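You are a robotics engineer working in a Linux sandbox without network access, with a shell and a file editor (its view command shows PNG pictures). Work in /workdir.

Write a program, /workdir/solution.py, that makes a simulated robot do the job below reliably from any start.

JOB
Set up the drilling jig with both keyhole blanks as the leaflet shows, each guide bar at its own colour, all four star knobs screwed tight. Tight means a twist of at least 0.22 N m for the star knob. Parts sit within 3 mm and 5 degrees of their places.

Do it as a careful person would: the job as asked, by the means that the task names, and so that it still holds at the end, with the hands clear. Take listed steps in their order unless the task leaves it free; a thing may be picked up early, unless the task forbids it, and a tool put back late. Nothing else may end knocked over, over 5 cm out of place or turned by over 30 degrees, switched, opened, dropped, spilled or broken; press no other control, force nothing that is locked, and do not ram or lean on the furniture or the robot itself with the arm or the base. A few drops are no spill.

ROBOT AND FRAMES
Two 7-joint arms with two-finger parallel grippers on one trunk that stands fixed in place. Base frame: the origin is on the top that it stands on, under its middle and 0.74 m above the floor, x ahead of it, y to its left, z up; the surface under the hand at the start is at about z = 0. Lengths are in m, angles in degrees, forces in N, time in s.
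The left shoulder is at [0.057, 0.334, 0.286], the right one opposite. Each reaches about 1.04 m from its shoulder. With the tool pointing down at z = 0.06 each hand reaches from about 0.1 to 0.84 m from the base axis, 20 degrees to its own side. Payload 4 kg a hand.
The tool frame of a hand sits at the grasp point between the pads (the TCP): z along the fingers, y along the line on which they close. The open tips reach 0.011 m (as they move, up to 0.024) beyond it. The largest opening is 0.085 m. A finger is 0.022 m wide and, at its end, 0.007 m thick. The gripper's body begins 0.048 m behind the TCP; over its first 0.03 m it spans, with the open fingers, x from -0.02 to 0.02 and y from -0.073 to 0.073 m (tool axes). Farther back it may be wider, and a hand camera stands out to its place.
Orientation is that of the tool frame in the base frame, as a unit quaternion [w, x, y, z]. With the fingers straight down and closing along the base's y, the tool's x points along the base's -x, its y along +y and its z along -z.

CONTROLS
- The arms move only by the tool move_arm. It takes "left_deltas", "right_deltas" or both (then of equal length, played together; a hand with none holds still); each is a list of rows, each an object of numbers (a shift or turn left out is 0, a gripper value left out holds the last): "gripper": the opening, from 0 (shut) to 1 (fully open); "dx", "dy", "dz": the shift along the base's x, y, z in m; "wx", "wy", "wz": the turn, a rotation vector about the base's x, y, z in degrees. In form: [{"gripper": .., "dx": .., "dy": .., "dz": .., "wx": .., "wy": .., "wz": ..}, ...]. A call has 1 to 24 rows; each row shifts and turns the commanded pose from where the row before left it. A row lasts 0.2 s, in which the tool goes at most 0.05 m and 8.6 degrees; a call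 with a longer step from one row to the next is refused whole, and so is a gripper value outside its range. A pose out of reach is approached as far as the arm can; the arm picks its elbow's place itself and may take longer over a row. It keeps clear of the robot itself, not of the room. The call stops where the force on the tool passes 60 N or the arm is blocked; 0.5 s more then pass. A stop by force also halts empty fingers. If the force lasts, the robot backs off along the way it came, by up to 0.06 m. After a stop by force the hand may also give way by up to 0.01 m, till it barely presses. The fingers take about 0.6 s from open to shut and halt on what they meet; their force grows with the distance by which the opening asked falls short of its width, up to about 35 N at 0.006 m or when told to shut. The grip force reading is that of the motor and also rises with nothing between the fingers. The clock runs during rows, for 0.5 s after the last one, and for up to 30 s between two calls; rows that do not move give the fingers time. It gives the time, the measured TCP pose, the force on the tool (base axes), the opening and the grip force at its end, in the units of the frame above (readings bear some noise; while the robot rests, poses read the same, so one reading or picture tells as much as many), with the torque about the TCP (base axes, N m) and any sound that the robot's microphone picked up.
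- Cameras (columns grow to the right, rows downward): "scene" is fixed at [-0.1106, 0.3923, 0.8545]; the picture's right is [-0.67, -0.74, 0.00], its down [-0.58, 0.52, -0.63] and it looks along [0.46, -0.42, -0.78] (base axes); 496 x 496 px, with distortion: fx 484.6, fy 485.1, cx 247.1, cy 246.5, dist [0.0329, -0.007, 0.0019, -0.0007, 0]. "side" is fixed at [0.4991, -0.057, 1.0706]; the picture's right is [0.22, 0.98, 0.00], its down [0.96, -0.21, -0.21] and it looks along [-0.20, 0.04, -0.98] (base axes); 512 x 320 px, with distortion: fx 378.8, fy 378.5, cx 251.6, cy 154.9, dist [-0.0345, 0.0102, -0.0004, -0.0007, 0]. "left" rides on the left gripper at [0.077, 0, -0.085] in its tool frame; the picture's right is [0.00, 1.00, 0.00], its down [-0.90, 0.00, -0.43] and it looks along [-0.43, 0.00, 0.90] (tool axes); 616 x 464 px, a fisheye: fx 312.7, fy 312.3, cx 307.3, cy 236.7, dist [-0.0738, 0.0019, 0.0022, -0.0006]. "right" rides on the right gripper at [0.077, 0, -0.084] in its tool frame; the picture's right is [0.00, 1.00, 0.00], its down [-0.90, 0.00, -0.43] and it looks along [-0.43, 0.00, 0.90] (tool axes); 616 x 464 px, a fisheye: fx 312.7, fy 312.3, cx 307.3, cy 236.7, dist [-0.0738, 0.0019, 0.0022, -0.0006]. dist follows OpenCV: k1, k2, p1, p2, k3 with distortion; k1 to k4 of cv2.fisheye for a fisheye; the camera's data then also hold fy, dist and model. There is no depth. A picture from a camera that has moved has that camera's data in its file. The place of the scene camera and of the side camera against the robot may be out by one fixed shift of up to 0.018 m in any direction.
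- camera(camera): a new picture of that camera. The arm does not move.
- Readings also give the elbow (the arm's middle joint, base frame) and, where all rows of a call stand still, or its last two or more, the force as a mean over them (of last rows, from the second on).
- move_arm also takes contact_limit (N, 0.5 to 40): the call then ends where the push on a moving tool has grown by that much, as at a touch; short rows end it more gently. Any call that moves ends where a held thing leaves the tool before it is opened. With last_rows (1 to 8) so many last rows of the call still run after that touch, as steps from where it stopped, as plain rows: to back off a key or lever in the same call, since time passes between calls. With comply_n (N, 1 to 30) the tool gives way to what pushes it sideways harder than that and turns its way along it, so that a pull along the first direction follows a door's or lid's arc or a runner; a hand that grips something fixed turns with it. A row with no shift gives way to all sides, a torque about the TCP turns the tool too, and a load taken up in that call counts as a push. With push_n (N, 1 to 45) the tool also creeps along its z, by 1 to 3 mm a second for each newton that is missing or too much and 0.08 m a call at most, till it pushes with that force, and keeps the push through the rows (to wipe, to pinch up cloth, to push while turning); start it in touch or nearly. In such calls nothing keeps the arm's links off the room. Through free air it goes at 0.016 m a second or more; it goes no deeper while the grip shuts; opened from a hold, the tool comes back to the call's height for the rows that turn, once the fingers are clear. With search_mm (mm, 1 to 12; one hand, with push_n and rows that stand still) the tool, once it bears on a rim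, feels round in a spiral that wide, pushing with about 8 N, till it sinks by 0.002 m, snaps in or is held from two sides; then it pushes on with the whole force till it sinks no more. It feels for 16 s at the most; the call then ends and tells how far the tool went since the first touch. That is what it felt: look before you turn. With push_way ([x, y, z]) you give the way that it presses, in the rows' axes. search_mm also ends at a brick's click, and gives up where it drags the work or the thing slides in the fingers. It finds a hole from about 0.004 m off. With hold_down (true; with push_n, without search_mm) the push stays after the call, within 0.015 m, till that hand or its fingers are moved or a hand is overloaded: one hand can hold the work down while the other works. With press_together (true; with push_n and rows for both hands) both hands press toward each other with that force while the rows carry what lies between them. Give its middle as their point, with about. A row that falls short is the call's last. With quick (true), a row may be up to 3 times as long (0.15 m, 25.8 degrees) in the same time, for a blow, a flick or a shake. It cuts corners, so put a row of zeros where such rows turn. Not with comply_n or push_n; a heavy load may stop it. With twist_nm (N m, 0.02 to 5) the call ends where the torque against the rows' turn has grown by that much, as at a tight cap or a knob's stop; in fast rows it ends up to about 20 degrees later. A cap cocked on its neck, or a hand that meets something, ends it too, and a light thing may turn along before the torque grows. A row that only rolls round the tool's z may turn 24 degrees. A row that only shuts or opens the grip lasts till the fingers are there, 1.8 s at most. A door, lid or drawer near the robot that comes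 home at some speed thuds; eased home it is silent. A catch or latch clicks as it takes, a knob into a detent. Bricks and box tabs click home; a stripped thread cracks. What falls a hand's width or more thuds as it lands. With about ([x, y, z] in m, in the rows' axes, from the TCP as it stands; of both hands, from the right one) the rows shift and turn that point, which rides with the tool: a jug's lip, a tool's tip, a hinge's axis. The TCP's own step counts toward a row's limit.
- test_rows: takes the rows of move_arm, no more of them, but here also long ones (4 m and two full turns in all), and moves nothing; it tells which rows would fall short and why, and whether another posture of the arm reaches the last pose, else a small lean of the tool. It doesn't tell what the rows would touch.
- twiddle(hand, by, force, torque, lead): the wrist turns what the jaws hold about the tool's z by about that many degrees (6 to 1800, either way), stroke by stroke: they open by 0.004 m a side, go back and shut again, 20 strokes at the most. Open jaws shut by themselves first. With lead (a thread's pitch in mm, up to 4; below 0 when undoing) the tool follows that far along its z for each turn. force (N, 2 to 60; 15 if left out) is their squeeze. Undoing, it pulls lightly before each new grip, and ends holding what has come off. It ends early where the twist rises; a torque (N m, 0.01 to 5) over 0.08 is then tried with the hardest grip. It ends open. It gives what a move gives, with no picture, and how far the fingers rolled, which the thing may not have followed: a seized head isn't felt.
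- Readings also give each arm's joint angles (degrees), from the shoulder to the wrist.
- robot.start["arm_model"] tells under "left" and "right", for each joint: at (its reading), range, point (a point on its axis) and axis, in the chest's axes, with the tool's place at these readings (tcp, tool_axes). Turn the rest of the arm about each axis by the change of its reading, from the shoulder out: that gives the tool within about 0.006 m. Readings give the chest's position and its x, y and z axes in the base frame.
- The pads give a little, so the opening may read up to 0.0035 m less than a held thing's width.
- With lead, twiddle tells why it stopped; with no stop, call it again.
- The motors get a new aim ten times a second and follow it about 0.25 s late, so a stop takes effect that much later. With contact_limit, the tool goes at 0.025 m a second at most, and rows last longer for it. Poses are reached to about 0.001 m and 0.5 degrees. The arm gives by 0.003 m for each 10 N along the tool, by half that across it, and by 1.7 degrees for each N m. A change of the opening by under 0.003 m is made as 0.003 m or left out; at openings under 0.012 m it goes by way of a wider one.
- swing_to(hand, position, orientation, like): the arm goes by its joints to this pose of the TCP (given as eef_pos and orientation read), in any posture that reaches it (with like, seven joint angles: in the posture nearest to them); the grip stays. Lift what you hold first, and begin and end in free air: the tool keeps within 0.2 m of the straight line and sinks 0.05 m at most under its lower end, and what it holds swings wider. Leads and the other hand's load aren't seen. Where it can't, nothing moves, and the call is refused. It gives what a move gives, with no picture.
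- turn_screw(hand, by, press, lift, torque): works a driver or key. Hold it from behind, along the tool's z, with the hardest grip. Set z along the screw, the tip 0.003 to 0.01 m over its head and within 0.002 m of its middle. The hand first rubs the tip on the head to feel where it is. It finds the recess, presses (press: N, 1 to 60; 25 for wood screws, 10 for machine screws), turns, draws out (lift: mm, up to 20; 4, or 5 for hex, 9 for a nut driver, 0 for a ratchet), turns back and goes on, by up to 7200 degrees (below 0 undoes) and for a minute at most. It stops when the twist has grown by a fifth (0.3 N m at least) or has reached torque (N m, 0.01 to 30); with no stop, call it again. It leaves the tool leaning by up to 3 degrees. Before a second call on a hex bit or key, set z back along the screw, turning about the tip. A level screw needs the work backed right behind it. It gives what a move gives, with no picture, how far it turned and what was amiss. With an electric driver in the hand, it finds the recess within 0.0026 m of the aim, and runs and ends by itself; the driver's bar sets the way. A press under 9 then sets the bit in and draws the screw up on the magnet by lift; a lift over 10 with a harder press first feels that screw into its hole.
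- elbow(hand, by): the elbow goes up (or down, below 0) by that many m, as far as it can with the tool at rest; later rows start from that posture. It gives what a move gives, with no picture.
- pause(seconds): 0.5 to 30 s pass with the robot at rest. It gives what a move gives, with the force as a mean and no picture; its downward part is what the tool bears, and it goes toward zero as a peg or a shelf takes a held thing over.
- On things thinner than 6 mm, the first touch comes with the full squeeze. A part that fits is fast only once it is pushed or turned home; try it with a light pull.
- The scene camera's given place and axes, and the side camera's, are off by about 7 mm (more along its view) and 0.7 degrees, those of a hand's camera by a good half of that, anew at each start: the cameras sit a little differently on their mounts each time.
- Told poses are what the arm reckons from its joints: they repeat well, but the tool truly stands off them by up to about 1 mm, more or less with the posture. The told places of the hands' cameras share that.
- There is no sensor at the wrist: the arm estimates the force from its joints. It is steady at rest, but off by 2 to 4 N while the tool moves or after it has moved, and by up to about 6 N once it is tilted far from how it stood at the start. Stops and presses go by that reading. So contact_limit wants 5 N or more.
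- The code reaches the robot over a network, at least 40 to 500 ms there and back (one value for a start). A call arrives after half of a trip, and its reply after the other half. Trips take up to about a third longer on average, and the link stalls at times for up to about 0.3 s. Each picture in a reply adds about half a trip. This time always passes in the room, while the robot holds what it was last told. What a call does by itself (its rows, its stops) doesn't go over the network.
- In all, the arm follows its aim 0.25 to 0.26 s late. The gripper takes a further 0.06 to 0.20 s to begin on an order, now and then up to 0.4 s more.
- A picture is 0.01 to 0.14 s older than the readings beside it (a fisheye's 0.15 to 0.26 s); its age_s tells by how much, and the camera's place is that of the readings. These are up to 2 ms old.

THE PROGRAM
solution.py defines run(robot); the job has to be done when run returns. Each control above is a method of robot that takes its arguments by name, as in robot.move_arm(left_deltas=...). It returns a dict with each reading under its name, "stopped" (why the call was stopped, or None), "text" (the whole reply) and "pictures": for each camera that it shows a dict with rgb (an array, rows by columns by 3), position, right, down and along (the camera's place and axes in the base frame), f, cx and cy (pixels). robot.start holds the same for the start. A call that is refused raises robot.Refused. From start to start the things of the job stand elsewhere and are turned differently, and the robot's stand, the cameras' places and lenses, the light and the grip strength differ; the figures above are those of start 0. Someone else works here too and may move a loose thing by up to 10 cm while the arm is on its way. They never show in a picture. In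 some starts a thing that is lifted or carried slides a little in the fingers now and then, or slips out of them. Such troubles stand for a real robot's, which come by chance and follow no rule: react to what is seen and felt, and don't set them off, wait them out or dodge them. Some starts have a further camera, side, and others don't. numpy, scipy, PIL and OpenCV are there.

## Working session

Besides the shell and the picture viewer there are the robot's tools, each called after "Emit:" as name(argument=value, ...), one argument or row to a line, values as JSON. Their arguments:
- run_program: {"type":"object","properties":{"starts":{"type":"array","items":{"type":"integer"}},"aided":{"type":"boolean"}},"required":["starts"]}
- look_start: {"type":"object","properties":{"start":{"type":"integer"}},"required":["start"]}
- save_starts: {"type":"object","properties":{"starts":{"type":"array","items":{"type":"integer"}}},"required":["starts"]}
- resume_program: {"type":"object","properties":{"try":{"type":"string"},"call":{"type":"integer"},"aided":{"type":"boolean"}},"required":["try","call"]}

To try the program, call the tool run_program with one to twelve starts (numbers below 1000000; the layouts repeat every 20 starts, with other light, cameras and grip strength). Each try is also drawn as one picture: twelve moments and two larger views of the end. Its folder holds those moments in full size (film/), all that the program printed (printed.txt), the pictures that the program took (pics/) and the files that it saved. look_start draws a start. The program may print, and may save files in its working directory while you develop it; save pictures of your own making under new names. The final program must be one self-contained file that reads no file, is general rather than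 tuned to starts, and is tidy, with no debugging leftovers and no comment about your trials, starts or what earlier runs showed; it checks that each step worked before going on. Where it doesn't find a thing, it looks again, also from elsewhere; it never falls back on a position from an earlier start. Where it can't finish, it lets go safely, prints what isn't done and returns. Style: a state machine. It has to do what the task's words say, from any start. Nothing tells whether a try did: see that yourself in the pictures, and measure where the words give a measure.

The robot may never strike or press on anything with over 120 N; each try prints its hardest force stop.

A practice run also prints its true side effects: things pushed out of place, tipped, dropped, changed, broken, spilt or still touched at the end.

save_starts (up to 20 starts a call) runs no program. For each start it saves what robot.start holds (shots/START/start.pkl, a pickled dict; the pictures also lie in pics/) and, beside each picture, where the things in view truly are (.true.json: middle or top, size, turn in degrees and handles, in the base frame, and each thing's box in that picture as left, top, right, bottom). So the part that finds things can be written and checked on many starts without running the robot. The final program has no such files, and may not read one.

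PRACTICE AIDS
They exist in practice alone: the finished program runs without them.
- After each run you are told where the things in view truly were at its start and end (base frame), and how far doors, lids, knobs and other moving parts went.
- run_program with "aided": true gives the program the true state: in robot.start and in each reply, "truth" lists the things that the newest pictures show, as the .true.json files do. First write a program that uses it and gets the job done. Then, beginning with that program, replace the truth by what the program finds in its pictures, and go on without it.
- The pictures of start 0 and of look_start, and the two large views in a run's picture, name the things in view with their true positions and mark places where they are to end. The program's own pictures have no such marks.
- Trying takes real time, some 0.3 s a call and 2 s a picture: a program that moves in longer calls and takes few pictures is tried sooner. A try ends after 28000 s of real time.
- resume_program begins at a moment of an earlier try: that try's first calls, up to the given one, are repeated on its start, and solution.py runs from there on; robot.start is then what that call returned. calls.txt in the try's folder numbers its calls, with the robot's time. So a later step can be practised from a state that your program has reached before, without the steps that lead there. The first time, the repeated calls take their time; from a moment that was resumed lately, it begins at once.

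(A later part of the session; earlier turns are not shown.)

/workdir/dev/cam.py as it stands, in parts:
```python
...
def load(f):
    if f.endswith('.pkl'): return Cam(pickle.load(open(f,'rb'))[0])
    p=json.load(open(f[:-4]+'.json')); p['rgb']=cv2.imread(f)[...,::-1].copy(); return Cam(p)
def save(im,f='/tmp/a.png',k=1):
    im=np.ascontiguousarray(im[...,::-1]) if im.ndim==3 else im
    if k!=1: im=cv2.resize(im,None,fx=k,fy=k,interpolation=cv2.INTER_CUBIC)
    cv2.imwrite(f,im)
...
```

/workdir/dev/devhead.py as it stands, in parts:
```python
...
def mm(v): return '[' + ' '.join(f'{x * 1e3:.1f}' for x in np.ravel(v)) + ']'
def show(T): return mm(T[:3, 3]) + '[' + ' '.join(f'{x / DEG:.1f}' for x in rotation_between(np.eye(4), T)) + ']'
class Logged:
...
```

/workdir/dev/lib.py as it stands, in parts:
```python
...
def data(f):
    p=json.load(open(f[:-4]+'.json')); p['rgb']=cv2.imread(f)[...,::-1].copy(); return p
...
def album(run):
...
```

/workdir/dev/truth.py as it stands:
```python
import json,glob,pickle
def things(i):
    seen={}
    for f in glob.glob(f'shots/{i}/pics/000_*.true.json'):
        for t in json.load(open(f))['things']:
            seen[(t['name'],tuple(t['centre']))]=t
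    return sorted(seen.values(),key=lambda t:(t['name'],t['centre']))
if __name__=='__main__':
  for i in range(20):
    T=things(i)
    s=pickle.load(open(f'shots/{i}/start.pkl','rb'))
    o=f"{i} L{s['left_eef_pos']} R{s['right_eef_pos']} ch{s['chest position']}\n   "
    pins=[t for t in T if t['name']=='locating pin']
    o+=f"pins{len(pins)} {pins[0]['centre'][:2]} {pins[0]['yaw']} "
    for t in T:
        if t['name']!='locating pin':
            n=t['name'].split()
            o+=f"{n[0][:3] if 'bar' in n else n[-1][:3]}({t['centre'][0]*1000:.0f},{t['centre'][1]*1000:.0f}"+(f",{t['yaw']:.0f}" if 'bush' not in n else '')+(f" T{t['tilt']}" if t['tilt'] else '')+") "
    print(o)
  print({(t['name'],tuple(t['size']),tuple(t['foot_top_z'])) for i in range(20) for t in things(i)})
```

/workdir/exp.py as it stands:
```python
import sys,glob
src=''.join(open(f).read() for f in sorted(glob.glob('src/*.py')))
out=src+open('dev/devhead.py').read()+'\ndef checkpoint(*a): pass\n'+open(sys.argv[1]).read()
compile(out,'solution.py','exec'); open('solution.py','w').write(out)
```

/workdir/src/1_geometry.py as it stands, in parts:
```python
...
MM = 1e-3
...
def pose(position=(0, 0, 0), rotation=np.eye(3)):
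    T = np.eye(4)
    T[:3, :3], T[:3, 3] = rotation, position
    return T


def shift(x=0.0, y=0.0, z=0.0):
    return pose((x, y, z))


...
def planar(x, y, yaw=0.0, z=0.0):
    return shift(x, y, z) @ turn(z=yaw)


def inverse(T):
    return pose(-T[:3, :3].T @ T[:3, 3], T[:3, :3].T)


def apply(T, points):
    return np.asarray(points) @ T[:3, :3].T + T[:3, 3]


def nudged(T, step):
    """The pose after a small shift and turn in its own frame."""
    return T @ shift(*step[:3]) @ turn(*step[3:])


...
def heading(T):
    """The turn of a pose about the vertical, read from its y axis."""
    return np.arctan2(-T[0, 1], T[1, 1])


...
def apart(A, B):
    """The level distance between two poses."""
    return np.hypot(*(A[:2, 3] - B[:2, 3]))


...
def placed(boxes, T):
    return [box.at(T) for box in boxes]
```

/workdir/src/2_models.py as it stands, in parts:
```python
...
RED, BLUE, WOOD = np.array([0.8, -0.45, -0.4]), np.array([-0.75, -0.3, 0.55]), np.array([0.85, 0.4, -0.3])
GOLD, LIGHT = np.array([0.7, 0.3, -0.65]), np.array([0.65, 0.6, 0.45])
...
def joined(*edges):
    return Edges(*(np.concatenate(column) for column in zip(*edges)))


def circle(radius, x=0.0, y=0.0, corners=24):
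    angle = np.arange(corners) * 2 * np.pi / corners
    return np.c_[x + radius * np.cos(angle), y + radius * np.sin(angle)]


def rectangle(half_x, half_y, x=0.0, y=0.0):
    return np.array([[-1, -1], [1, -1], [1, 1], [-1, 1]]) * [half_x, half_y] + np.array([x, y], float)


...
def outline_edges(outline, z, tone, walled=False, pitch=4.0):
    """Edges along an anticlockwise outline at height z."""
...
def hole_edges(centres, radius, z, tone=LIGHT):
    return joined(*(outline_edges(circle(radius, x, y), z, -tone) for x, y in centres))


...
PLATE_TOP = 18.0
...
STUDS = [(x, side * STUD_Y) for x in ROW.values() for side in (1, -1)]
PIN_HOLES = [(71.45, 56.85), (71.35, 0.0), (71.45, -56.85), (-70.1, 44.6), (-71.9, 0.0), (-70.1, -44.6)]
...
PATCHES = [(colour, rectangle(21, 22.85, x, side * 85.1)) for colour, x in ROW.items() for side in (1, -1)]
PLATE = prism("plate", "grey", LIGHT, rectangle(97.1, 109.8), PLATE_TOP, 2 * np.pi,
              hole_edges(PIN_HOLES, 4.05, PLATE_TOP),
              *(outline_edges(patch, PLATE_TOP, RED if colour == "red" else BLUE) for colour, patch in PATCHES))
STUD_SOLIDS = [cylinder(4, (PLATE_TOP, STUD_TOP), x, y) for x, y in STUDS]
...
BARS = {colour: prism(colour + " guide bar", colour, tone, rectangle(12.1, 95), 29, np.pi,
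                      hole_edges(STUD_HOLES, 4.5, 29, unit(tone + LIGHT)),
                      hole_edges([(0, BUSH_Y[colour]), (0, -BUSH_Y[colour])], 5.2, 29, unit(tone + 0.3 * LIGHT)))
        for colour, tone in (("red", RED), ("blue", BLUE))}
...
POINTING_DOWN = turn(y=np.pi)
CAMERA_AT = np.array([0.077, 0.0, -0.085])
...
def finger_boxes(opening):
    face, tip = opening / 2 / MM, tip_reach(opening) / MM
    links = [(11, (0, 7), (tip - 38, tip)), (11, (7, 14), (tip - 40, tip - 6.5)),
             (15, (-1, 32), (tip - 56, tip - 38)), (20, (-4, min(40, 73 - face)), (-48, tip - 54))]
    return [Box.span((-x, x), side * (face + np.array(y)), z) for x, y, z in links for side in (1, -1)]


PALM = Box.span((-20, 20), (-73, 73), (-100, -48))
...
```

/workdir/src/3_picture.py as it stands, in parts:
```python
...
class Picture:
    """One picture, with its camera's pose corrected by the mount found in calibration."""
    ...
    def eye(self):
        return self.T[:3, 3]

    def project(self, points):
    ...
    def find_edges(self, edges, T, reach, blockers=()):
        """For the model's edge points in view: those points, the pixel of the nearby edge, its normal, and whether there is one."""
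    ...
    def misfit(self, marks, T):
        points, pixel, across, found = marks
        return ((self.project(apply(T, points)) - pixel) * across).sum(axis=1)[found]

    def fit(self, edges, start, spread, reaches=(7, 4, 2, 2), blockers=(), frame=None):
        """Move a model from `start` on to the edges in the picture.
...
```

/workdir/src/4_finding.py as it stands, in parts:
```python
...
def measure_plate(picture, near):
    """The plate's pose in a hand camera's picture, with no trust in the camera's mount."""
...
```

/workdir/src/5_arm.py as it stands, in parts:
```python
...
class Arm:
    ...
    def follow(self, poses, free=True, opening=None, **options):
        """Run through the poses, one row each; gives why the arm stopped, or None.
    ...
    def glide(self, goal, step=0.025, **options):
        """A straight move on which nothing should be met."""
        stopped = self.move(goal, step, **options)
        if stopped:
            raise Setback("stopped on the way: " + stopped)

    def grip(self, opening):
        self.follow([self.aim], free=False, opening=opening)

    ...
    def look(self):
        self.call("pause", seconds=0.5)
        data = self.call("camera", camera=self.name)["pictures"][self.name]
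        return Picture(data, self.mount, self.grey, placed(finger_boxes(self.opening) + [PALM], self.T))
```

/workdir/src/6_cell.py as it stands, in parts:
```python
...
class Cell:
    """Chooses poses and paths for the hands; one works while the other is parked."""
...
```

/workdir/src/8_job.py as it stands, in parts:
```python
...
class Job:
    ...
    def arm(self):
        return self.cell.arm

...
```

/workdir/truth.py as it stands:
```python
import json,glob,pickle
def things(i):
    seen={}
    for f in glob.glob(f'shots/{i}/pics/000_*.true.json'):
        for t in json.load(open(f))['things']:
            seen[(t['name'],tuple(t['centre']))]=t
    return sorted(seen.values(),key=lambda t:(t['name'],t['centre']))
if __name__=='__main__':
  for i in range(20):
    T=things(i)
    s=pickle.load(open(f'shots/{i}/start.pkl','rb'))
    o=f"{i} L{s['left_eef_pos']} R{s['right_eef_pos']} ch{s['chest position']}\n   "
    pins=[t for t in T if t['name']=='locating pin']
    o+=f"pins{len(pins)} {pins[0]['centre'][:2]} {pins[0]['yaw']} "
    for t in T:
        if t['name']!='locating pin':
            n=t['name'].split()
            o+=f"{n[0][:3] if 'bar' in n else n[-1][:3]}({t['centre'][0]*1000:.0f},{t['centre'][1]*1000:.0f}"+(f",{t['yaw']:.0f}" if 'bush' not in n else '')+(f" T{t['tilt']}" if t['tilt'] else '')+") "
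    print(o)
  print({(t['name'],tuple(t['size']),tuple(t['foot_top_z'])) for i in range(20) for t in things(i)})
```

Emit:
resume_program(
  try="013_start5",
  call=527,
)

```text
start 5: the program ran to its end; ended at 1384 s after 11 calls; force stops 0; side effects: none; picture: runs/014_start5/film.png
truly, at the start (base frame, m): locating pin middle [0.462, 0.211, 0.028], turned -90.0 degrees; locating pin middle [0.462, 0.175, 0.028], turned -90.0 degrees; locating pin middle [0.462, 0.139, 0.028], turned -90.0 degrees; locating pin middle [0.498, 0.211, 0.028], turned -90.0 degrees; locating pin middle [0.498, 0.175, 0.028], turned -90.0 degrees; locating pin middle [0.498, 0.139, 0.028], turned -90.0 degrees; backing strip middle [0.157, -0.179, 0.005], turned -25.0 degrees; keyhole blank middle [0.3, 0.283, 0.023], turned -90.0 degrees; blue guide bar middle [0.34, -0.17, 0.014], turned -95.0 degrees; drill bush middle [0.44, -0.192, 0.011], turned -49.0 degrees; drill bush middle [0.138, -0.004, 0.011], turned 140.0 degrees; backing strip middle [0.282, -0.15, 0.005], turned -90.0 degrees; keyhole blank middle [0.3, 0.407, 0.023], turned 90.0 degrees; red guide bar middle [0.396, -0.161, 0.014], turned -91.0 degrees; drill bush middle [0.44, 0.349, 0.011], turned 31.0 degrees; drill bush middle [0.424, 0.191, 0.011], turned 49.0 degrees
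truly, at the end (base frame, m): locating pin middle [0.386, 0.033, 0.028], turned -120.0 degrees; locating pin middle [0.387, 0.09, 0.028], turned -100.0 degrees; locating pin middle [0.386, 0.148, 0.028], turned -29.0 degrees; locating pin middle [0.244, 0.046, 0.028], turned -135.0 degrees; locating pin middle [0.243, 0.09, 0.028], turned -119.0 degrees; locating pin middle [0.244, 0.135, 0.028], turned -118.0 degrees; backing strip middle [0.266, 0.09, 0.023], turned 90.0 degrees; keyhole blank middle [0.317, 0.091, 0.033], turned -90.0 degrees; blue guide bar middle [0.268, 0.091, 0.043], turned -90.0 degrees; drill bush middle [0.361, 0.045, 0.058], turned -49.0 degrees; drill bush middle [0.268, 0.054, 0.061], turned 168.0 degrees; backing strip middle [0.361, 0.09, 0.023], turned -90.0 degrees; keyhole blank middle [0.317, 0.09, 0.042], turned -90.0 degrees; red guide bar middle [0.362, 0.09, 0.042], turned -90.0 degrees; drill bush middle [0.268, 0.128, 0.061], turned -13.0 degrees; drill bush middle [0.362, 0.136, 0.058], turned 34.0 degrees
.8]  {'left_mean force': [-0.03, -0.55, -1.49], 'right_mean force': [-1.52, -0.91, 0.64], 'the left tool went since the first touch': [-0.0031, 0.001, -0.0033], 'stopped in row 2 (left hand)': 'it sank and bears again, or is held from two sides; the commanded pose is now the measured one', 'fingers rolled': 720.0, 'strokes': 5}
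twiddle 1315.3 [362.2 8.1 95.9][0.2 -0.8 -12.1] [1.6, -0.9, -0.2] [0.07, 0.33, 0.08] 0.0451 [-47.8, 108.1]  {'left_mean force': [1.68, -0.61, -0.25], 'right_mean force': [-1.51, -0.97, 0.63], 'the left tool went since the first touch': [-0.0031, 0.001, -0.0033], 'stopped in row 2 (left hand)': 'it sank and bears again, or is held from two sides; the commanded pose is now the measured one', 'fingers rolled': 502.0, 'strokes': 5}
twiddle 0.5 1327.9 [362.2 8.1 95.5][-0.0 -0.8 -18.3] [0.3, 1.3, -1.0] [-0.21, 0.02, 0.15] 0.0451 [-49.4, 113.3]  {'left_mean force': [0.54, 1.31, -1.02], 'right_mean force': [-1.49, -0.97, 0.61], 'the left tool went since the first touch': [-0.0031, 0.001, -0.0033], 'stopped in row 2 (left hand)': 'it sank and bears again, or is held from two sides; the commanded pose is now the measured one', 'fingers rolled': 1.0, 'strokes': 2}
twiddle 0.7 1340.7 [362.6 7.6 95.2][-0.1 -0.9 -34.8] [0.4, 0.2, -0.3] [-0.19, 0.08, 0.05] 0.0451 [-53.4, 127.1]  {'left_mean force': [0.38, 0.03, -0.32], 'right_mean force': [-1.41, -1.01, 0.57], 'the left tool went since the first touch': [-0.0031, 0.001, -0.0033], 'stopped in row 2 (left hand)': 'it sank and bears again, or is held from two sides; the commanded pose is now the measured one', 'fingers rolled': 10.0, 'strokes': 2}
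twiddle 1.0 1365.7 [361.2 8.2 94.8][0.0 -1.0 15.3] [-0.4, 0.1, -0.5] [-0.11, 0.02, 0.08] 0.0451 [-40.8, 85.5]  {'left_mean force': [-0.29, -0.13, -0.39], 'right_mean force': [-1.42, -1.02, 0.6], 'the left tool went since the first touch': [-0.0031, 0.001, -0.0033], 'stopped in row 2 (left hand)': 'it sank and bears again, or is held from two sides; the commanded pose is now the measured one', 'fingers rolled': 46.0, 'strokes': 3}
twiddle 1.4 1383.7 [357.4 6.4 94.8][-0.2 -0.9 15.7] [0.2, 0.5, -0.4] [-0.15, 0.17, 0.08] 0.0451 [-40.6, 84.7]  {'left_mean force': [-0.23, 0.36, -0.15], 'right_mean force': [-1.45, -1.02, 0.62], 'the left tool went since the first touch': [-0.0031, 0.001, -0.0033], 'stopped in row 2 (left hand)': 'it sank and bears again, or is held from two sides; the commanded pose is now the measured one', 'fingers rolled': 120.0, 'strokes': 3}
```

```bash
cd /workdir && cut -c1-170 runs/014_start5/printed.txt; grep -o "'fingers rolled.*" runs/014_start5/printed.txt; cut -c1-330 runs/014_start5/log.txt | tail -8
```

```text
start 1117.8 [364.8 7.1 108.6][0.1 -0.3 120.5] [-1.0, 1.6, -1.2] [-0.21, -0.03, 0.11] 0.03 [-2.2, 11.1]  {}
searched 1127.4 [362.0 8.0 105.2][0.3 0.1 120.6] [1.3, -0.7, 0.2] [-0.07, 0.01, 0.1] 0.03 [-2.7, 11.0]  {'left_mean force': [-0.24, 0.97, 7.14], 'right_mean force': [-1.5
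turned 1129.9 [361.9 8.1 104.9][0.1 -0.0 60.7] [-1.4, -0.1, 5.0] [0.09, 0.23, 0.12] 0.03 [-19.8, 58.4]  {'left_mean force': [-0.24, 0.97, 7.14], 'right_mean force': [-1.5
turned 1132.4 [361.9 8.2 104.6][0.2 -0.1 0.6] [-1.9, 3.2, 6.0] [-0.27, 0.1, 0.22] 0.03 [-36.6, 105.9]  {'left_mean force': [-0.24, 0.97, 7.14], 'right_mean force': [-1.53
turned 1134.9 [361.8 8.2 104.3][0.4 0.1 -59.1] [-1.8, 1.8, 6.5] [-0.04, 0.12, 0.1] 0.03 [-52.3, 154.2]  {'left_mean force': [-0.24, 0.97, 7.14], 'right_mean force': [-1.5
twiddle 1197.2 [361.7 7.9 100.7][0.1 0.2 -79.4] [-0.8, -0.5, -1.0] [-0.01, 0.0, 0.06] 0.0451 [-62.3, 167.7]  {'left_mean force': [-1.06, -0.39, -1.13], 'right_mean force'
twiddle 1259.7 [361.8 7.7 97.7][0.4 0.4 -79.9] [-0.4, -0.8, -1.0] [0.12, 0.0, 0.06] 0.0451 [-63.4, 166.8]  {'left_mean force': [-0.03, -0.55, -1.49], 'right_mean force': 
twiddle 1315.3 [362.2 8.1 95.9][0.2 -0.8 -12.1] [1.6, -0.9, -0.2] [0.07, 0.33, 0.08] 0.0451 [-47.8, 108.1]  {'left_mean force': [1.68, -0.61, -0.25], 'right_mean force': 
twiddle 0.5 1327.9 [362.2 8.1 95.5][-0.0 -0.8 -18.3] [0.3, 1.3, -1.0] [-0.21, 0.02, 0.15] 0.0451 [-49.4, 113.3]  {'left_mean force': [0.54, 1.31, -1.02], 'right_mean forc
twiddle 0.7 1340.7 [362.6 7.6 95.2][-0.1 -0.9 -34.8] [0.4, 0.2, -0.3] [-0.19, 0.08, 0.05] 0.0451 [-53.4, 127.1]  {'left_mean force': [0.38, 0.03, -0.32], 'right_mean forc
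twiddle 1.0 1365.7 [361.2 8.2 94.8][0.0 -1.0 15.3] [-0.4, 0.1, -0.5] [-0.11, 0.02, 0.08] 0.0451 [-40.8, 85.5]  {'left_mean force': [-0.29, -0.13, -0.39], 'right_mean forc
twiddle 1.4 1383.7 [357.4 6.4 94.8][-0.2 -0.9 15.7] [0.2, 0.5, -0.4] [-0.15, 0.17, 0.08] 0.0451 [-40.6, 84.7]  {'left_mean force': [-0.23, 0.36, -0.15], 'right_mean force
'fingers rolled': 740.0, 'strokes': 5}
'fingers rolled': 720.0, 'strokes': 5}
'fingers rolled': 502.0, 'strokes': 5}
'fingers rolled': 1.0, 'strokes': 2}
'fingers rolled': 10.0, 'strokes': 2}
'fingers rolled': 46.0, 'strokes': 3}
'fingers rolled': 120.0, 'strokes': 3}
4 t=1134.9 move_arm {'left_deltas': '4rows dx=0.0 dy=0.0 dz=0.0 wx=0.1 wy=0.2 wz=-60.0 g=None', 'push_n': 6} -> [361.8 8.2 104.3] F [-1.8, 1.8, 6.5] M [-0.04, 0.12, 0.1] open 0.03 q [14.4, 44.3, -52.3, 102.6, 42.5, 55.4, 154.2] 
5 t=1197.2 twiddle {'hand': 'left', 'by': 1800, 'force': 25, 'torque': 0.35, 'lead': 1.25} -> [361.7 7.9 100.7] F [-0.8, -0.5, -1.0] M [-0.01, 0.0, 0.06] open 0.0451 q [10.0, 50.2, -62.3, 102.6, 51.0, 61.0, 167.7] 
6 t=1259.7 twiddle {'hand': 'left', 'by': 1800, 'force': 25, 'torque': 0.35, 'lead': 1.25} -> [361.8 7.7 97.7] F [-0.4, -0.8, -1.0] M [0.12, 0.0, 0.06] open 0.0451 q [9.9, 51.4, -63.4, 102.6, 52.5, 62.0, 166.8] 
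7 t=1315.3 twiddle {'hand': 'left', 'by': 1800, 'force': 25, 'torque': 0.35, 'lead': 1.25} -> [362.2 8.1 95.9] F [1.6, -0.9, -0.2] M [0.07, 0.33, 0.08] open 0.0451 q [16.8, 42.9, -47.8, 103.9, 41.2, 51.7, 108.1] 
8 t=1327.9 twiddle {'hand': 'left', 'by': 120, 'force': 25, 'torque': 0.5, 'lead': 1.25} -> [362.2 8.1 95.5] F [0.3, 1.3, -1.0] M [-0.21, 0.02, 0.15] open 0.0451 q [15.8, 43.6, -49.4, 104.1, 42.5, 52.1, 113.3] 
9 t=1340.7 twiddle {'hand': 'left', 'by': 120, 'force': 25, 'torque': 0.7, 'lead': 1.25} -> [362.6 7.6 95.2] F [0.4, 0.2, -0.3] M [-0.19, 0.08, 0.05] open 0.0451 q [13.7, 45.5, -53.4, 104.1, 45.9, 53.9, 127.1] 
10 t=1365.7 twiddle {'hand': 'left', 'by': 120, 'force': 25, 'torque': 1.0, 'lead': 1.25} -> [361.2 8.2 94.8] F [-0.4, 0.1, -0.5] M [-0.11, 0.02, 0.08] open 0.0451 q [20.7, 40.3, -40.8, 104.2, 35.6, 48.6, 85.5] 
11 t=1383.7 twiddle {'hand': 'left', 'by': 120, 'force': 25, 'torque': 1.4, 'lead': 1.25} -> [357.4 6.4 94.8] F [0.2, 0.5, -0.4] M [-0.15, 0.17, 0.08] open 0.0451 q [21.1, 39.9, -40.6, 104.8, 35.3, 47.9, 84.7] 
```

```bash
cd /workdir && grep camera: runs/013_start5/printed.txt; cat > dev/e3.py <<'E'
def run(robot):
    robot = Logged(robot); cell = Cell(robot); arm = cell.arms[0]
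    def rep(s):
        r = arm.readings
        print(s, r['clock'], show(arm.T @ POINTING_DOWN), r['left_wrist_force'], r['left_opening'], r.get('stopped'), [k for k in r if 'sound' in k or 'heard' in k])
    rep('start')
    for n in (10, 15, 20, 25, 30, 38):
        arm.follow([arm.aim] * 8, push_n=n); rep(f'push {n}')
    arm.grip(0.022); rep('open')
    arm.glide(shift(z=0.03) @ arm.aim); arm.look()
E
python3 exp.py dev/e3.py
```

```text
left camera: [-1.8 -3.0 -2.4] plate [316.1 89.3 -0.0][-0.0 -0.2 0.4] 0.23 3
right camera: [2.4 -0.8 4.0] plate [314.4 90.3 0.1][0.0 -0.2 0.0] 0.23 3
```

Emit:
resume_program(
  try="013_start5",
  call=448,
)

```text
start 5: the program ran to its end; ended at 917 s after 10 calls; force stops 0; side effects: none; picture: runs/015_start5/film.png
truly, at the start (base frame, m): locating pin middle [0.462, 0.211, 0.028], turned -90.0 degrees; locating pin middle [0.462, 0.175, 0.028], turned -90.0 degrees; locating pin middle [0.462, 0.139, 0.028], turned -90.0 degrees; locating pin middle [0.498, 0.211, 0.028], turned -90.0 degrees; locating pin middle [0.498, 0.175, 0.028], turned -90.0 degrees; locating pin middle [0.498, 0.139, 0.028], turned -90.0 degrees; backing strip middle [0.157, -0.179, 0.005], turned -25.0 degrees; keyhole blank middle [0.3, 0.283, 0.023], turned -90.0 degrees; blue guide bar middle [0.34, -0.17, 0.014], turned -95.0 degrees; drill bush middle [0.44, -0.192, 0.011], turned -49.0 degrees; drill bush middle [0.138, -0.004, 0.011], turned 140.0 degrees; backing strip middle [0.282, -0.15, 0.005], turned -90.0 degrees; keyhole blank middle [0.3, 0.407, 0.023], turned 90.0 degrees; red guide bar middle [0.396, -0.161, 0.014], turned -91.0 degrees; drill bush middle [0.44, 0.349, 0.011], turned 31.0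 degrees; drill bush middle [0.424, 0.191, 0.011], turned 49.0 degrees
truly, at the end (base frame, m): locating pin middle [0.386, 0.033, 0.028], turned -120.0 degrees; locating pin middle [0.387, 0.09, 0.028], turned -99.0 degrees; locating pin middle [0.386, 0.148, 0.028], turned -29.0 degrees; locating pin middle [0.244, 0.046, 0.028], turned -135.0 degrees; locating pin middle [0.243, 0.09, 0.028], turned -119.0 degrees; locating pin middle [0.244, 0.135, 0.028], turned -118.0 degrees; backing strip middle [0.266, 0.09, 0.023], turned 90.0 degrees; keyhole blank middle [0.317, 0.091, 0.033], turned -90.0 degrees; blue guide bar middle [0.267, 0.089, 0.043], turned -90.0 degrees; drill bush middle [0.361, 0.045, 0.058], turned -49.0 degrees; drill bush middle [0.138, -0.004, 0.011], turned 140.0 degrees; backing strip middle [0.361, 0.09, 0.023], turned -90.0 degrees; keyhole blank middle [0.316, 0.09, 0.042], turned -90.0 degrees; red guide bar middle [0.362, 0.09, 0.043], turned -90.0 degrees; drill bush middle [0.267, 0.126, 0.058], turned -12.0 degrees; drill bush middle [0.362, 0.136, 0.058], turned 34.0 degrees
start 895.6 [267.2 125.6 86.5][0.2 0.3 -164.6] [0.2, -0.3, 1.3] 0.0159 stopped in row 2 (left hand): the force on the tool changed by as much as was asked; the commanded pose now lies on the row's line, as far along as the tool got []
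push 10 898.2 [267.3 125.6 86.4][0.2 0.2 -164.6] [-1.2, 1.1, 11.7] 0.0159 None []
push 15 900.7 [267.7 125.4 85.3][0.2 0.2 -164.6] [-1.7, 1.0, 14.3] 0.0159 None []
push 20 903.2 [268.2 125.7 82.1][0.3 -0.2 -164.6] [-3.1, 3.2, 21.0] 0.0159 None []
push 25 905.8 [268.2 125.7 81.5][0.3 -0.2 -164.6] [-2.9, 3.7, 24.5] 0.0159 None []
push 30 908.3 [268.2 125.7 81.4][0.2 -0.2 -164.6] [-3.3, 4.7, 29.7] 0.0159 None []
push 38 910.9 [268.2 125.7 81.4][0.3 -0.2 -164.6] [-4.5, 5.5, 37.7] 0.0159 None []
open 913.6 [268.1 125.8 81.6][0.2 -0.2 -164.6] [-1.0, -0.1, -0.6] 0.0224 None []
```

```bash
cd /workdir && cat >> dev/lib.py <<'E'
CAM_IN_TOOL=pose(CAMERA_AT,np.array([[0,1,0],[-.9026,0,-.4305],[-.4305,0,.9026]]).T)
def tool_of(p): return p.told@inverse(CAM_IN_TOOL)
def pic(run,name,opening=0.085):
    cal=pickle.load(open(f'runs/{run}/cal.pkl','rb')); f=glob.glob(f'runs/{run}/pics/{name}*.png')[0]
    n='left' if 'left' in f else 'right'; p=Picture(data(f),cal['mount'][n],cal['grey'][n]); p.file=f
    p.hand=placed(finger_boxes(opening)+[PALM],tool_of(p)); p.plate=cal['arms'][n]['plate']; return p
def crop(p,P,half,k,*pts,gain=1.0):
    c=p.project(np.asarray(P,float)); o=np.round(c-half)
    u=(np.arange(2*half*k)+0.5)/k-0.5; px=o+np.stack(np.meshgrid(u,u),-1)
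    im=cv2.remap(data(p.file)['rgb'],px[...,0].astype(np.float32),px[...,1].astype(np.float32),cv2.INTER_CUBIC)
    im=np.clip(im*gain,0,255).astype(np.uint8)
    for q,col in zip(pts,[(0,255,0),(255,255,0),(0,255,255),(255,0,255)]*3):
        for a in ((p.project(q)-o+0.5)*k-0.5): cv2.circle(im,tuple(np.round(a).astype(int)),1,col,-1)
    return im
def ring(T,r,x,y,z): return apply(T,np.c_[circle(r,x,y),np.full(24,z)]*MM)
E
cat > /tmp/t.py <<'E'
import sys; sys.path.insert(0,'dev')
from lib import *
out=[]
for name,(x,y),c in (('555',STUDS[0],'red'),('581',STUDS[1],'red'),('607',STUDS[2],'blue'),('637',STUDS[3],'blue')):
    p=pic('013_start5',name,0.03); P=p.plate
    B=P@shift(x*MM,0,0.029)
    f=p.fit(BARS[c].edges,B,[2*MM,2*MM,0.3*MM,0.002,0.002,0.01],(6,4,2,2))
    print(name,show(tool_of(p)),show(inverse(B)@f.pose),f.score,f.count, mm(apply(f.pose,[0,y*MM,0])))
    out.append(crop(p,apply(P,[x*MM,y*MM,0.06]),70,5,ring(P,4,x,y,68),apply(B,BARS[c].edges.points),apply(P,PLATE.edges.points)))
save(tile(out,2))
E
python3 /tmp/t.py
```

```text
555 [363.4 170.9 122.3][165.7 69.5 0.6] [1.9 0.5 0.0][-0.0 0.0 -0.1] 0.43243243243243246 37 [364.6 172.1 29.0]
581 [364.1 7.3 123.6][-156.1 89.1 -0.1] [0.2 -0.4 0.0][0.0 0.0 0.2] 0.23636363636363636 55 [364.2 7.3 29.0]
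607 [269.0 170.9 122.4][142.4 109.8 0.0] [1.3 2.2 -0.1][0.0 0.0 0.1] 0.3163265306122449 98 [269.6 173.1 28.9]
637 [268.1 9.0 122.7][-179.7 0.4 0.0] [1.3 0.8 -0.3][-0.1 0.0 0.1] 0.45806451612903226 155 [268.8 9.1 28.8]
```

View /tmp/a.png

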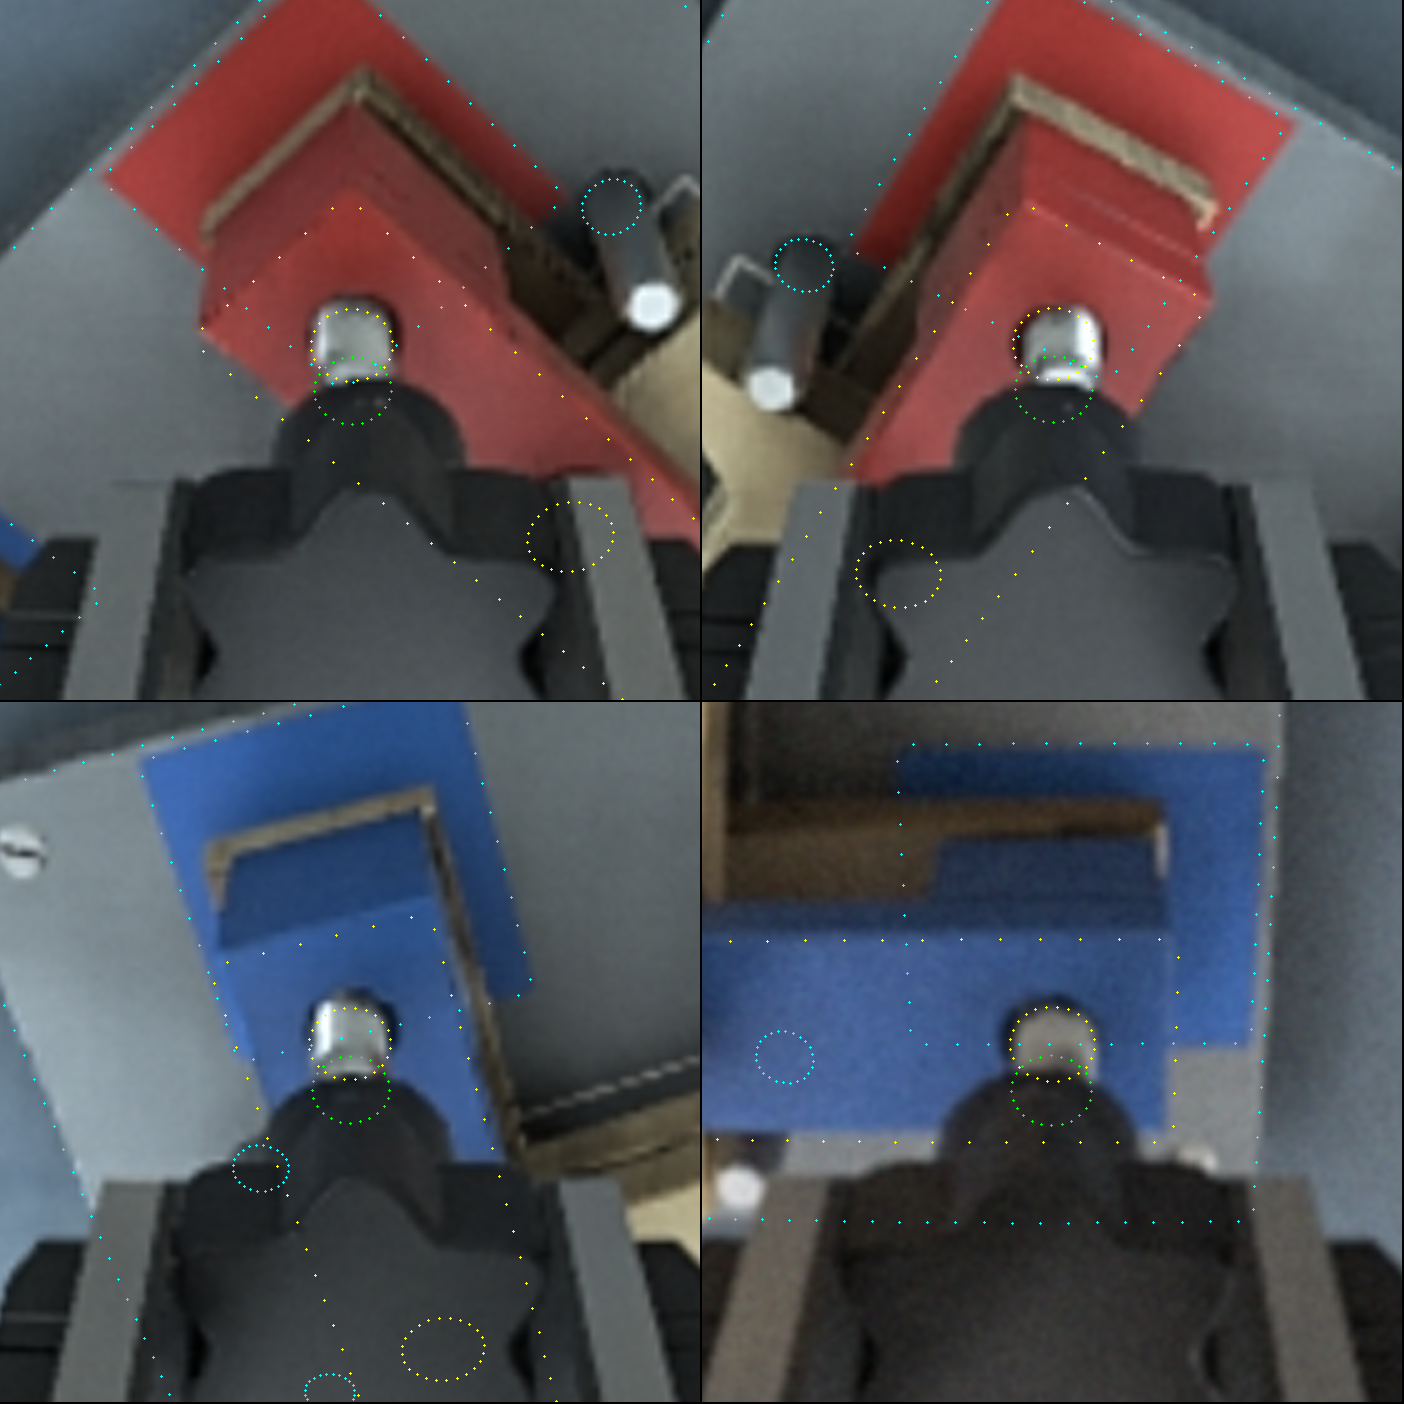

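```bash
cd /workdir && cat > /tmp/t.py <<'E'
import sys; sys.path.insert(0,'dev')
from lib import *
def solve(views,tilt,zs):
    marks = [picture.find_edges(PLATE.edges, T, 2, placed(STUD_SOLIDS, T)) for picture, T in views]
    first = views[0][1]
    start = planar(*first[:2, 3], heading(first))
    spread = np.array([3 * MM] * 3 + [0.005] * 3 + [1, 1, zs * MM, tilt, tilt, 1])
    def errors(step, softness):
        result = []
        for (picture, _), mark in zip(views, marks):
            picture.T = nudged(picture.told, step[:6])
            result.append(picture.misfit(mark, nudged(start, step[6:])))
        result = np.concatenate(result)
        return np.r_[np.sign(result) * np.sqrt(np.log1p((result / softness) ** 2)) * softness, step / spread]
    step = np.zeros(12)
    for softness in (10, 2, 0.5):
        step = optimize.least_squares(errors, step, x_scale=MM, args=(softness,)).x
    return nudged(np.eye(4), step[:6]), nudged(start, step[6:]), np.median(np.abs(errors(step, 10)[:-12]))
for run in ['013_start0','009_start1','009_start3','013_start5','009_start6']:
    plate,al=album(run)
    for k in (0,3):
        views=[]
        for p in al[k:k+3]:
            p.T=p.told.copy(); T=measure_plate(p,plate)
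            if T is not None: views.append((p,T))
        o=f'{run} {k} '
        for tilt in (0.0015,0.02):
            for p,_ in views: p.T=p.told.copy()
            m,P,e=solve(views,tilt,0.5)
            tcp=tool_of(views[0][0])[:3,3]
            rel=apply(inverse(P),tcp); c=tcp[:2]-planar(0,0,heading(P))[:2,:2]@rel[:2]
            o+=f'| {show(P)} lev {mm(c)} {e:.2f} m {show(m)}'
        print(o)
E
python3 /tmp/t.py
```

```text
013_start0 0 | [314.5 -8.8 -0.0][0.1 -0.1 0.3] lev [314.1 -9.1] 0.22 m [1.2 -2.8 -1.5][-0.0 -0.2 -0.1]| [314.5 -8.9 -0.0][0.2 -0.4 0.3] lev [313.3 -9.5] 0.21 m [1.4 -2.9 -1.5][-0.1 -0.2 -0.1]
013_start0 3 | [313.5 -10.7 -0.0][-0.0 -0.1 0.2] lev [313.1 -10.6] 0.21 m [-0.9 -2.3 -3.0][0.4 0.0 0.0]| [313.5 -10.7 -0.0][-0.1 -0.3 0.2] lev [312.5 -10.5] 0.22 m [-1.0 -2.3 -2.9][0.4 0.0 0.0]
009_start1 0 | [263.8 39.3 -0.1][0.0 -0.1 -0.2] lev [263.3 39.2] 0.21 m [1.4 2.7 -3.7][0.1 0.4 0.2]| [263.8 39.3 -0.1][0.1 -0.4 -0.2] lev [262.5 39.0] 0.21 m [1.4 2.7 -3.7][0.1 0.4 0.2]
009_start1 3 | [259.7 40.2 -0.1][0.0 0.0 -0.1] lev [259.8 40.2] 0.18 m [0.3 3.5 -1.7][-0.2 0.3 0.1]| [258.5 40.2 -0.1][0.0 0.3 -0.1] lev [260.4 40.0] 0.18 m [0.4 3.6 -1.7][-0.3 0.2 0.0]
009_start3 0 | [314.2 90.2 0.1][-0.0 -0.2 0.2] lev [313.6 90.3] 0.24 m [5.3 -2.1 3.0][-0.0 -0.1 -0.1]| [314.2 90.2 0.1][-0.1 -0.5 0.2] lev [312.5 90.4] 0.22 m [5.4 -2.3 3.0][-0.0 -0.1 -0.1]
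009_start3 3 | [314.0 85.6 0.1][0.0 -0.0 0.2] lev [313.8 85.6] 0.25 m [0.0 -1.7 2.2][0.4 0.1 0.1]| [315.9 86.2 0.1][0.1 -0.6 0.3] lev [312.8 85.5] 0.23 m [0.0 -1.9 2.5][0.1 0.1 0.1]
013_start5 0 | [316.1 89.3 -0.0][-0.0 -0.2 0.4] lev [315.5 89.3] 0.23 m [-1.7 -3.0 -2.4][-0.3 -0.2 -0.1]| [316.1 89.3 -0.0][-0.0 -0.5 0.5] lev [314.4 89.4] 0.23 m [-1.6 -3.1 -2.4][-0.3 -0.3 -0.1]
013_start5 3 | [314.4 90.3 0.1][0.0 -0.2 0.0] lev [313.8 90.3] 0.23 m [2.4 -0.8 4.0][0.0 0.2 0.1]| [314.4 90.3 0.1][0.0 -0.5 0.0] lev [312.7 90.2] 0.22 m [2.4 -1.0 4.0][-0.0 0.2 0.1]
009_start6 0 | [215.2 124.6 0.0][-0.0 -0.1 -45.2] lev [214.8 124.9] 0.25 m [1.7 -0.9 -0.5][0.1 0.3 0.1]| [215.2 124.6 0.0][-0.2 -0.5 -45.2] lev [214.0 125.7] 0.25 m [1.8 -0.6 -0.4][0.1 0.3 0.1]
009_start6 3 | [215.6 123.7 0.0][0.0 -0.1 -45.2] lev [215.3 123.8] 0.25 m [2.8 -2.7 -1.1][-0.1 0.2 0.1]| [215.4 123.8 0.0][-0.0 -0.5 -45.3] lev [213.2 124.9] 0.24 m [2.9 -1.8 -0.7][0.0 0.2 0.1]
```

```bash
cd /workdir && grep -H "camera:" runs/00[89]*/printed.txt runs/01[013]*/printed.txt | cut -c1-150; head -24 runs/009_start3/log.txt | cut -c1-330
```

```text
runs/008_start0/printed.txt:left camera: [ 1.22 -2.96 -1.5 ] [-1.2 -3.5 -2. ] plate [314.6  -8.8   0. ] [ 1.2 -2.4  6.1] 0.23 3
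runs/008_start0/printed.txt:right camera: [-1.02 -2.7  -3.02] [5.6 0.6 0.8] plate [313.5 -10.6  -0. ] [-0.3 -1.8  3.8] 0.22 3
runs/009_start1/printed.txt:left camera: [ 1.35  2.7  -3.76] [0.9 6.5 3.1] plate [ 2.638e+02  3.930e+01 -1.000e-01] [ 0.6 -2.5 -3.5] 0.21 3
runs/009_start1/printed.txt:right camera: [ 3.31 -0.09  2.69] [ 0.6  1.2 -0.5] plate [2.636e+02 4.000e+01 1.000e-01] [ 0.1 -2.1 -5.3] 0.21 3
runs/009_start3/printed.txt:left camera: [ 5.25 -2.11  3.01] [-0.2 -1.9 -2. ] plate [3.142e+02 9.020e+01 1.000e-01] [-0.4 -3.2  2.7] 0.24 3
runs/009_start3/printed.txt:right camera: [3.08 1.52 2.74] [-5.7  6.   2.1] plate [314.5  89.6   0. ] [-0.5 -2.4 -3.8] 0.21 3
runs/009_start5/printed.txt:left camera: [-1.87 -3.15 -2.28] [-7.  -3.9 -1.9] plate [316.2  89.1  -0. ] [-0.5 -3.1  8. ] 0.23 3
runs/009_start5/printed.txt:right camera: [ 2.29 -0.53  3.98] [1.2 3.1 1.2] plate [3.145e+02 9.030e+01 1.000e-01] [ 0.3 -3.3 -0.2] 0.23 3
runs/009_start6/printed.txt:right camera: [ 1.67 -0.91 -0.48] [1.3 5.  1.9] plate [215.2 124.6   0. ] [  -0.8   -2.5 -788.9] 0.26 3
runs/010_start0/printed.txt:left camera: [1.2 -3.1 -1.4] plate [314.6 -8.7 -0.0][0.1 -0.1 0.3] 0.23 3
runs/010_start0/printed.txt:right camera: [-0.8 -2.2 -3.2] plate [313.5 -10.5 -0.0][-0.0 -0.1 0.3] 0.22 3
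runs/011_start0/printed.txt:left camera: [1.2 -3.1 -1.5] plate [314.6 -8.7 -0.0][0.1 -0.1 0.3] 0.22 3
runs/011_start0/printed.txt:right camera: [-0.9 -2.3 -3.1] plate [313.5 -10.5 -0.0][-0.0 -0.1 0.2] 0.22 3
runs/013_start0/printed.txt:left camera: [1.2 -2.8 -1.5] plate [314.5 -8.8 -0.0][0.1 -0.1 0.3] 0.22 3
runs/013_start0/printed.txt:right camera: [-0.9 -2.2 -3.0] plate [313.5 -10.7 -0.0][-0.0 -0.1 0.2] 0.21 3
runs/013_start5/printed.txt:left camera: [-1.8 -3.0 -2.4] plate [316.1 89.3 -0.0][-0.0 -0.2 0.4] 0.23 3
runs/013_start5/printed.txt:right camera: [2.4 -0.8 4.0] plate [314.4 90.3 0.1][0.0 -0.2 0.0] 0.23 3head: cannot open 'runs/009_start3/log.txt' for reading: No such file or directory
```

```bash
cd /workdir && cat > /tmp/t.py <<'E'
import sys; sys.path.insert(0,'dev')
from lib import *
PAT=joined(*(outline_edges(patch, PLATE_TOP, RED if colour == "red" else BLUE) for colour, patch in PATCHES))
OUT=outline_edges(rectangle(97.1,109.8),PLATE_TOP,LIGHT,True)
HOL=hole_edges(PIN_HOLES, 4.05, PLATE_TOP)
rows=[]; prow=[]; hrow=[]
for run in ['013_start0','013_start5','009_start1','009_start3','009_start6']:
    cal=pickle.load(open(f'runs/{run}/cal.pkl','rb'))
    plate,al=album(run)
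    for p in al[:38]:
        if apart(pose(p.eye),plate)>0.2 or p.eye[2]>0.33: continue
        bl=placed(STUD_SOLIDS,plate)
        f=p.fit(PAT,plate,[3*MM,3*MM,0.5*MM,0.001,0.001,0.02],(6,4,2,2),bl)
        if f.score<0.9 or f.count<100: continue
        for E,R in ((OUT,rows),(PAT,prow),(HOL,hrow)):
            pts,px,n,ok=m=p.find_edges(E,f.pose,4,bl)
            for q,a,b,o in zip(*m):
                if not o: continue
                i=np.argmin(np.linalg.norm(E.points-q,axis=1)); nn=E.normals[i]
                w=apply(f.pose,q); s=((p.project(apply(f.pose,q+MM*nn))-p.project(w))*b).sum()
                d=((a-p.project(w))*b).sum()/s
                e=apply(inverse(f.pose),p.eye)-q
                R.append((*nn[:2],d,np.degrees(np.arctan2(-e@nn,e[2])),*q[:2]/MM))
R=np.array(rows)
for n in ((1,0),(-1,0),(0,1),(0,-1)):
    r=R[(R[:,:2]@n)>0.9]
    print(n,' '.join(f'{a}:{np.median(r[(r[:,3]>=a)&(r[:,3]<a+10),2]):.2f}({((r[:,3]>=a)&(r[:,3]<a+10)).sum()})' for a in range(0,60,10) if ((r[:,3]>=a)&(r[:,3]<a+10)).any()))
R=np.array(prow)
for sx in (1,-1):
  for sy in (1,-1):
    print('patch',sx,sy,[f'{n}:{np.median(R[((R[:,:2]@n)>0.9)&(R[:,4]*sx>0)&(R[:,5]*sy>0),2]):.2f}' for n in ((1,0),(-1,0),(0,1),(0,-1))])
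R=np.array(hrow)
for h in PIN_HOLES:
    r=R[np.hypot(R[:,4]-h[0],R[:,5]-h[1])<6]
    print(h,[f'{n}:{np.median(r[(r[:,:2]@n)>0.8,2]):.2f}' for n in ((1,0),(-1,0),(0,1),(0,-1))])
E
python3 /tmp/t.py
```

```text
(1, 0) 0:1.75(148) 10:1.72(751) 20:1.70(162) 30:1.43(464)
(-1, 0) 0:-0.04(432) 10:-0.21(156) 20:-0.44(810) 30:-0.69(107) 40:-0.93(46) 50:-1.29(204)
(0, 1) 0:0.12(362) 10:0.06(240) 20:0.11(358) 30:-0.13(347)
(0, -1) 0:0.17(288) 10:0.20(143) 20:0.05(411) 30:-0.16(348) 40:0.06(227)
patch 1 1 ['(1, 0):0.01', '(-1, 0):-0.08', '(0, 1):0.16', '(0, -1):0.01']
patch 1 -1 ['(1, 0):0.00', '(-1, 0):-0.06', '(0, 1):0.03', '(0, -1):0.16']
patch -1 1 ['(1, 0):-0.12', '(-1, 0):-0.05', '(0, 1):-0.39', '(0, -1):0.01']
patch -1 -1 ['(1, 0):-0.14', '(-1, 0):-0.04', '(0, 1):-0.03', '(0, -1):-0.46']
(71.45, 56.85) ['(1, 0):0.38', '(-1, 0):-0.34', '(0, 1):0.01', '(0, -1):-0.40']
(71.35, 0.0) ['(1, 0):0.26', '(-1, 0):-0.83', '(0, 1):0.21', '(0, -1):0.10']
(71.45, -56.85) ['(1, 0):0.50', '(-1, 0):-0.23', '(0, 1):-0.52', '(0, -1):-0.01']
(-70.1, 44.6) ['(1, 0):0.24', '(-1, 0):-0.10', '(0, 1):-0.15', '(0, -1):-0.25']
(-71.9, 0.0) ['(1, 0):-0.18', '(-1, 0):-0.16', '(0, 1):0.08', '(0, -1):0.02']
(-70.1, -44.6) ['(1, 0):0.30', '(-1, 0):-0.06', '(0, 1):-0.46', '(0, -1):-0.09']
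```

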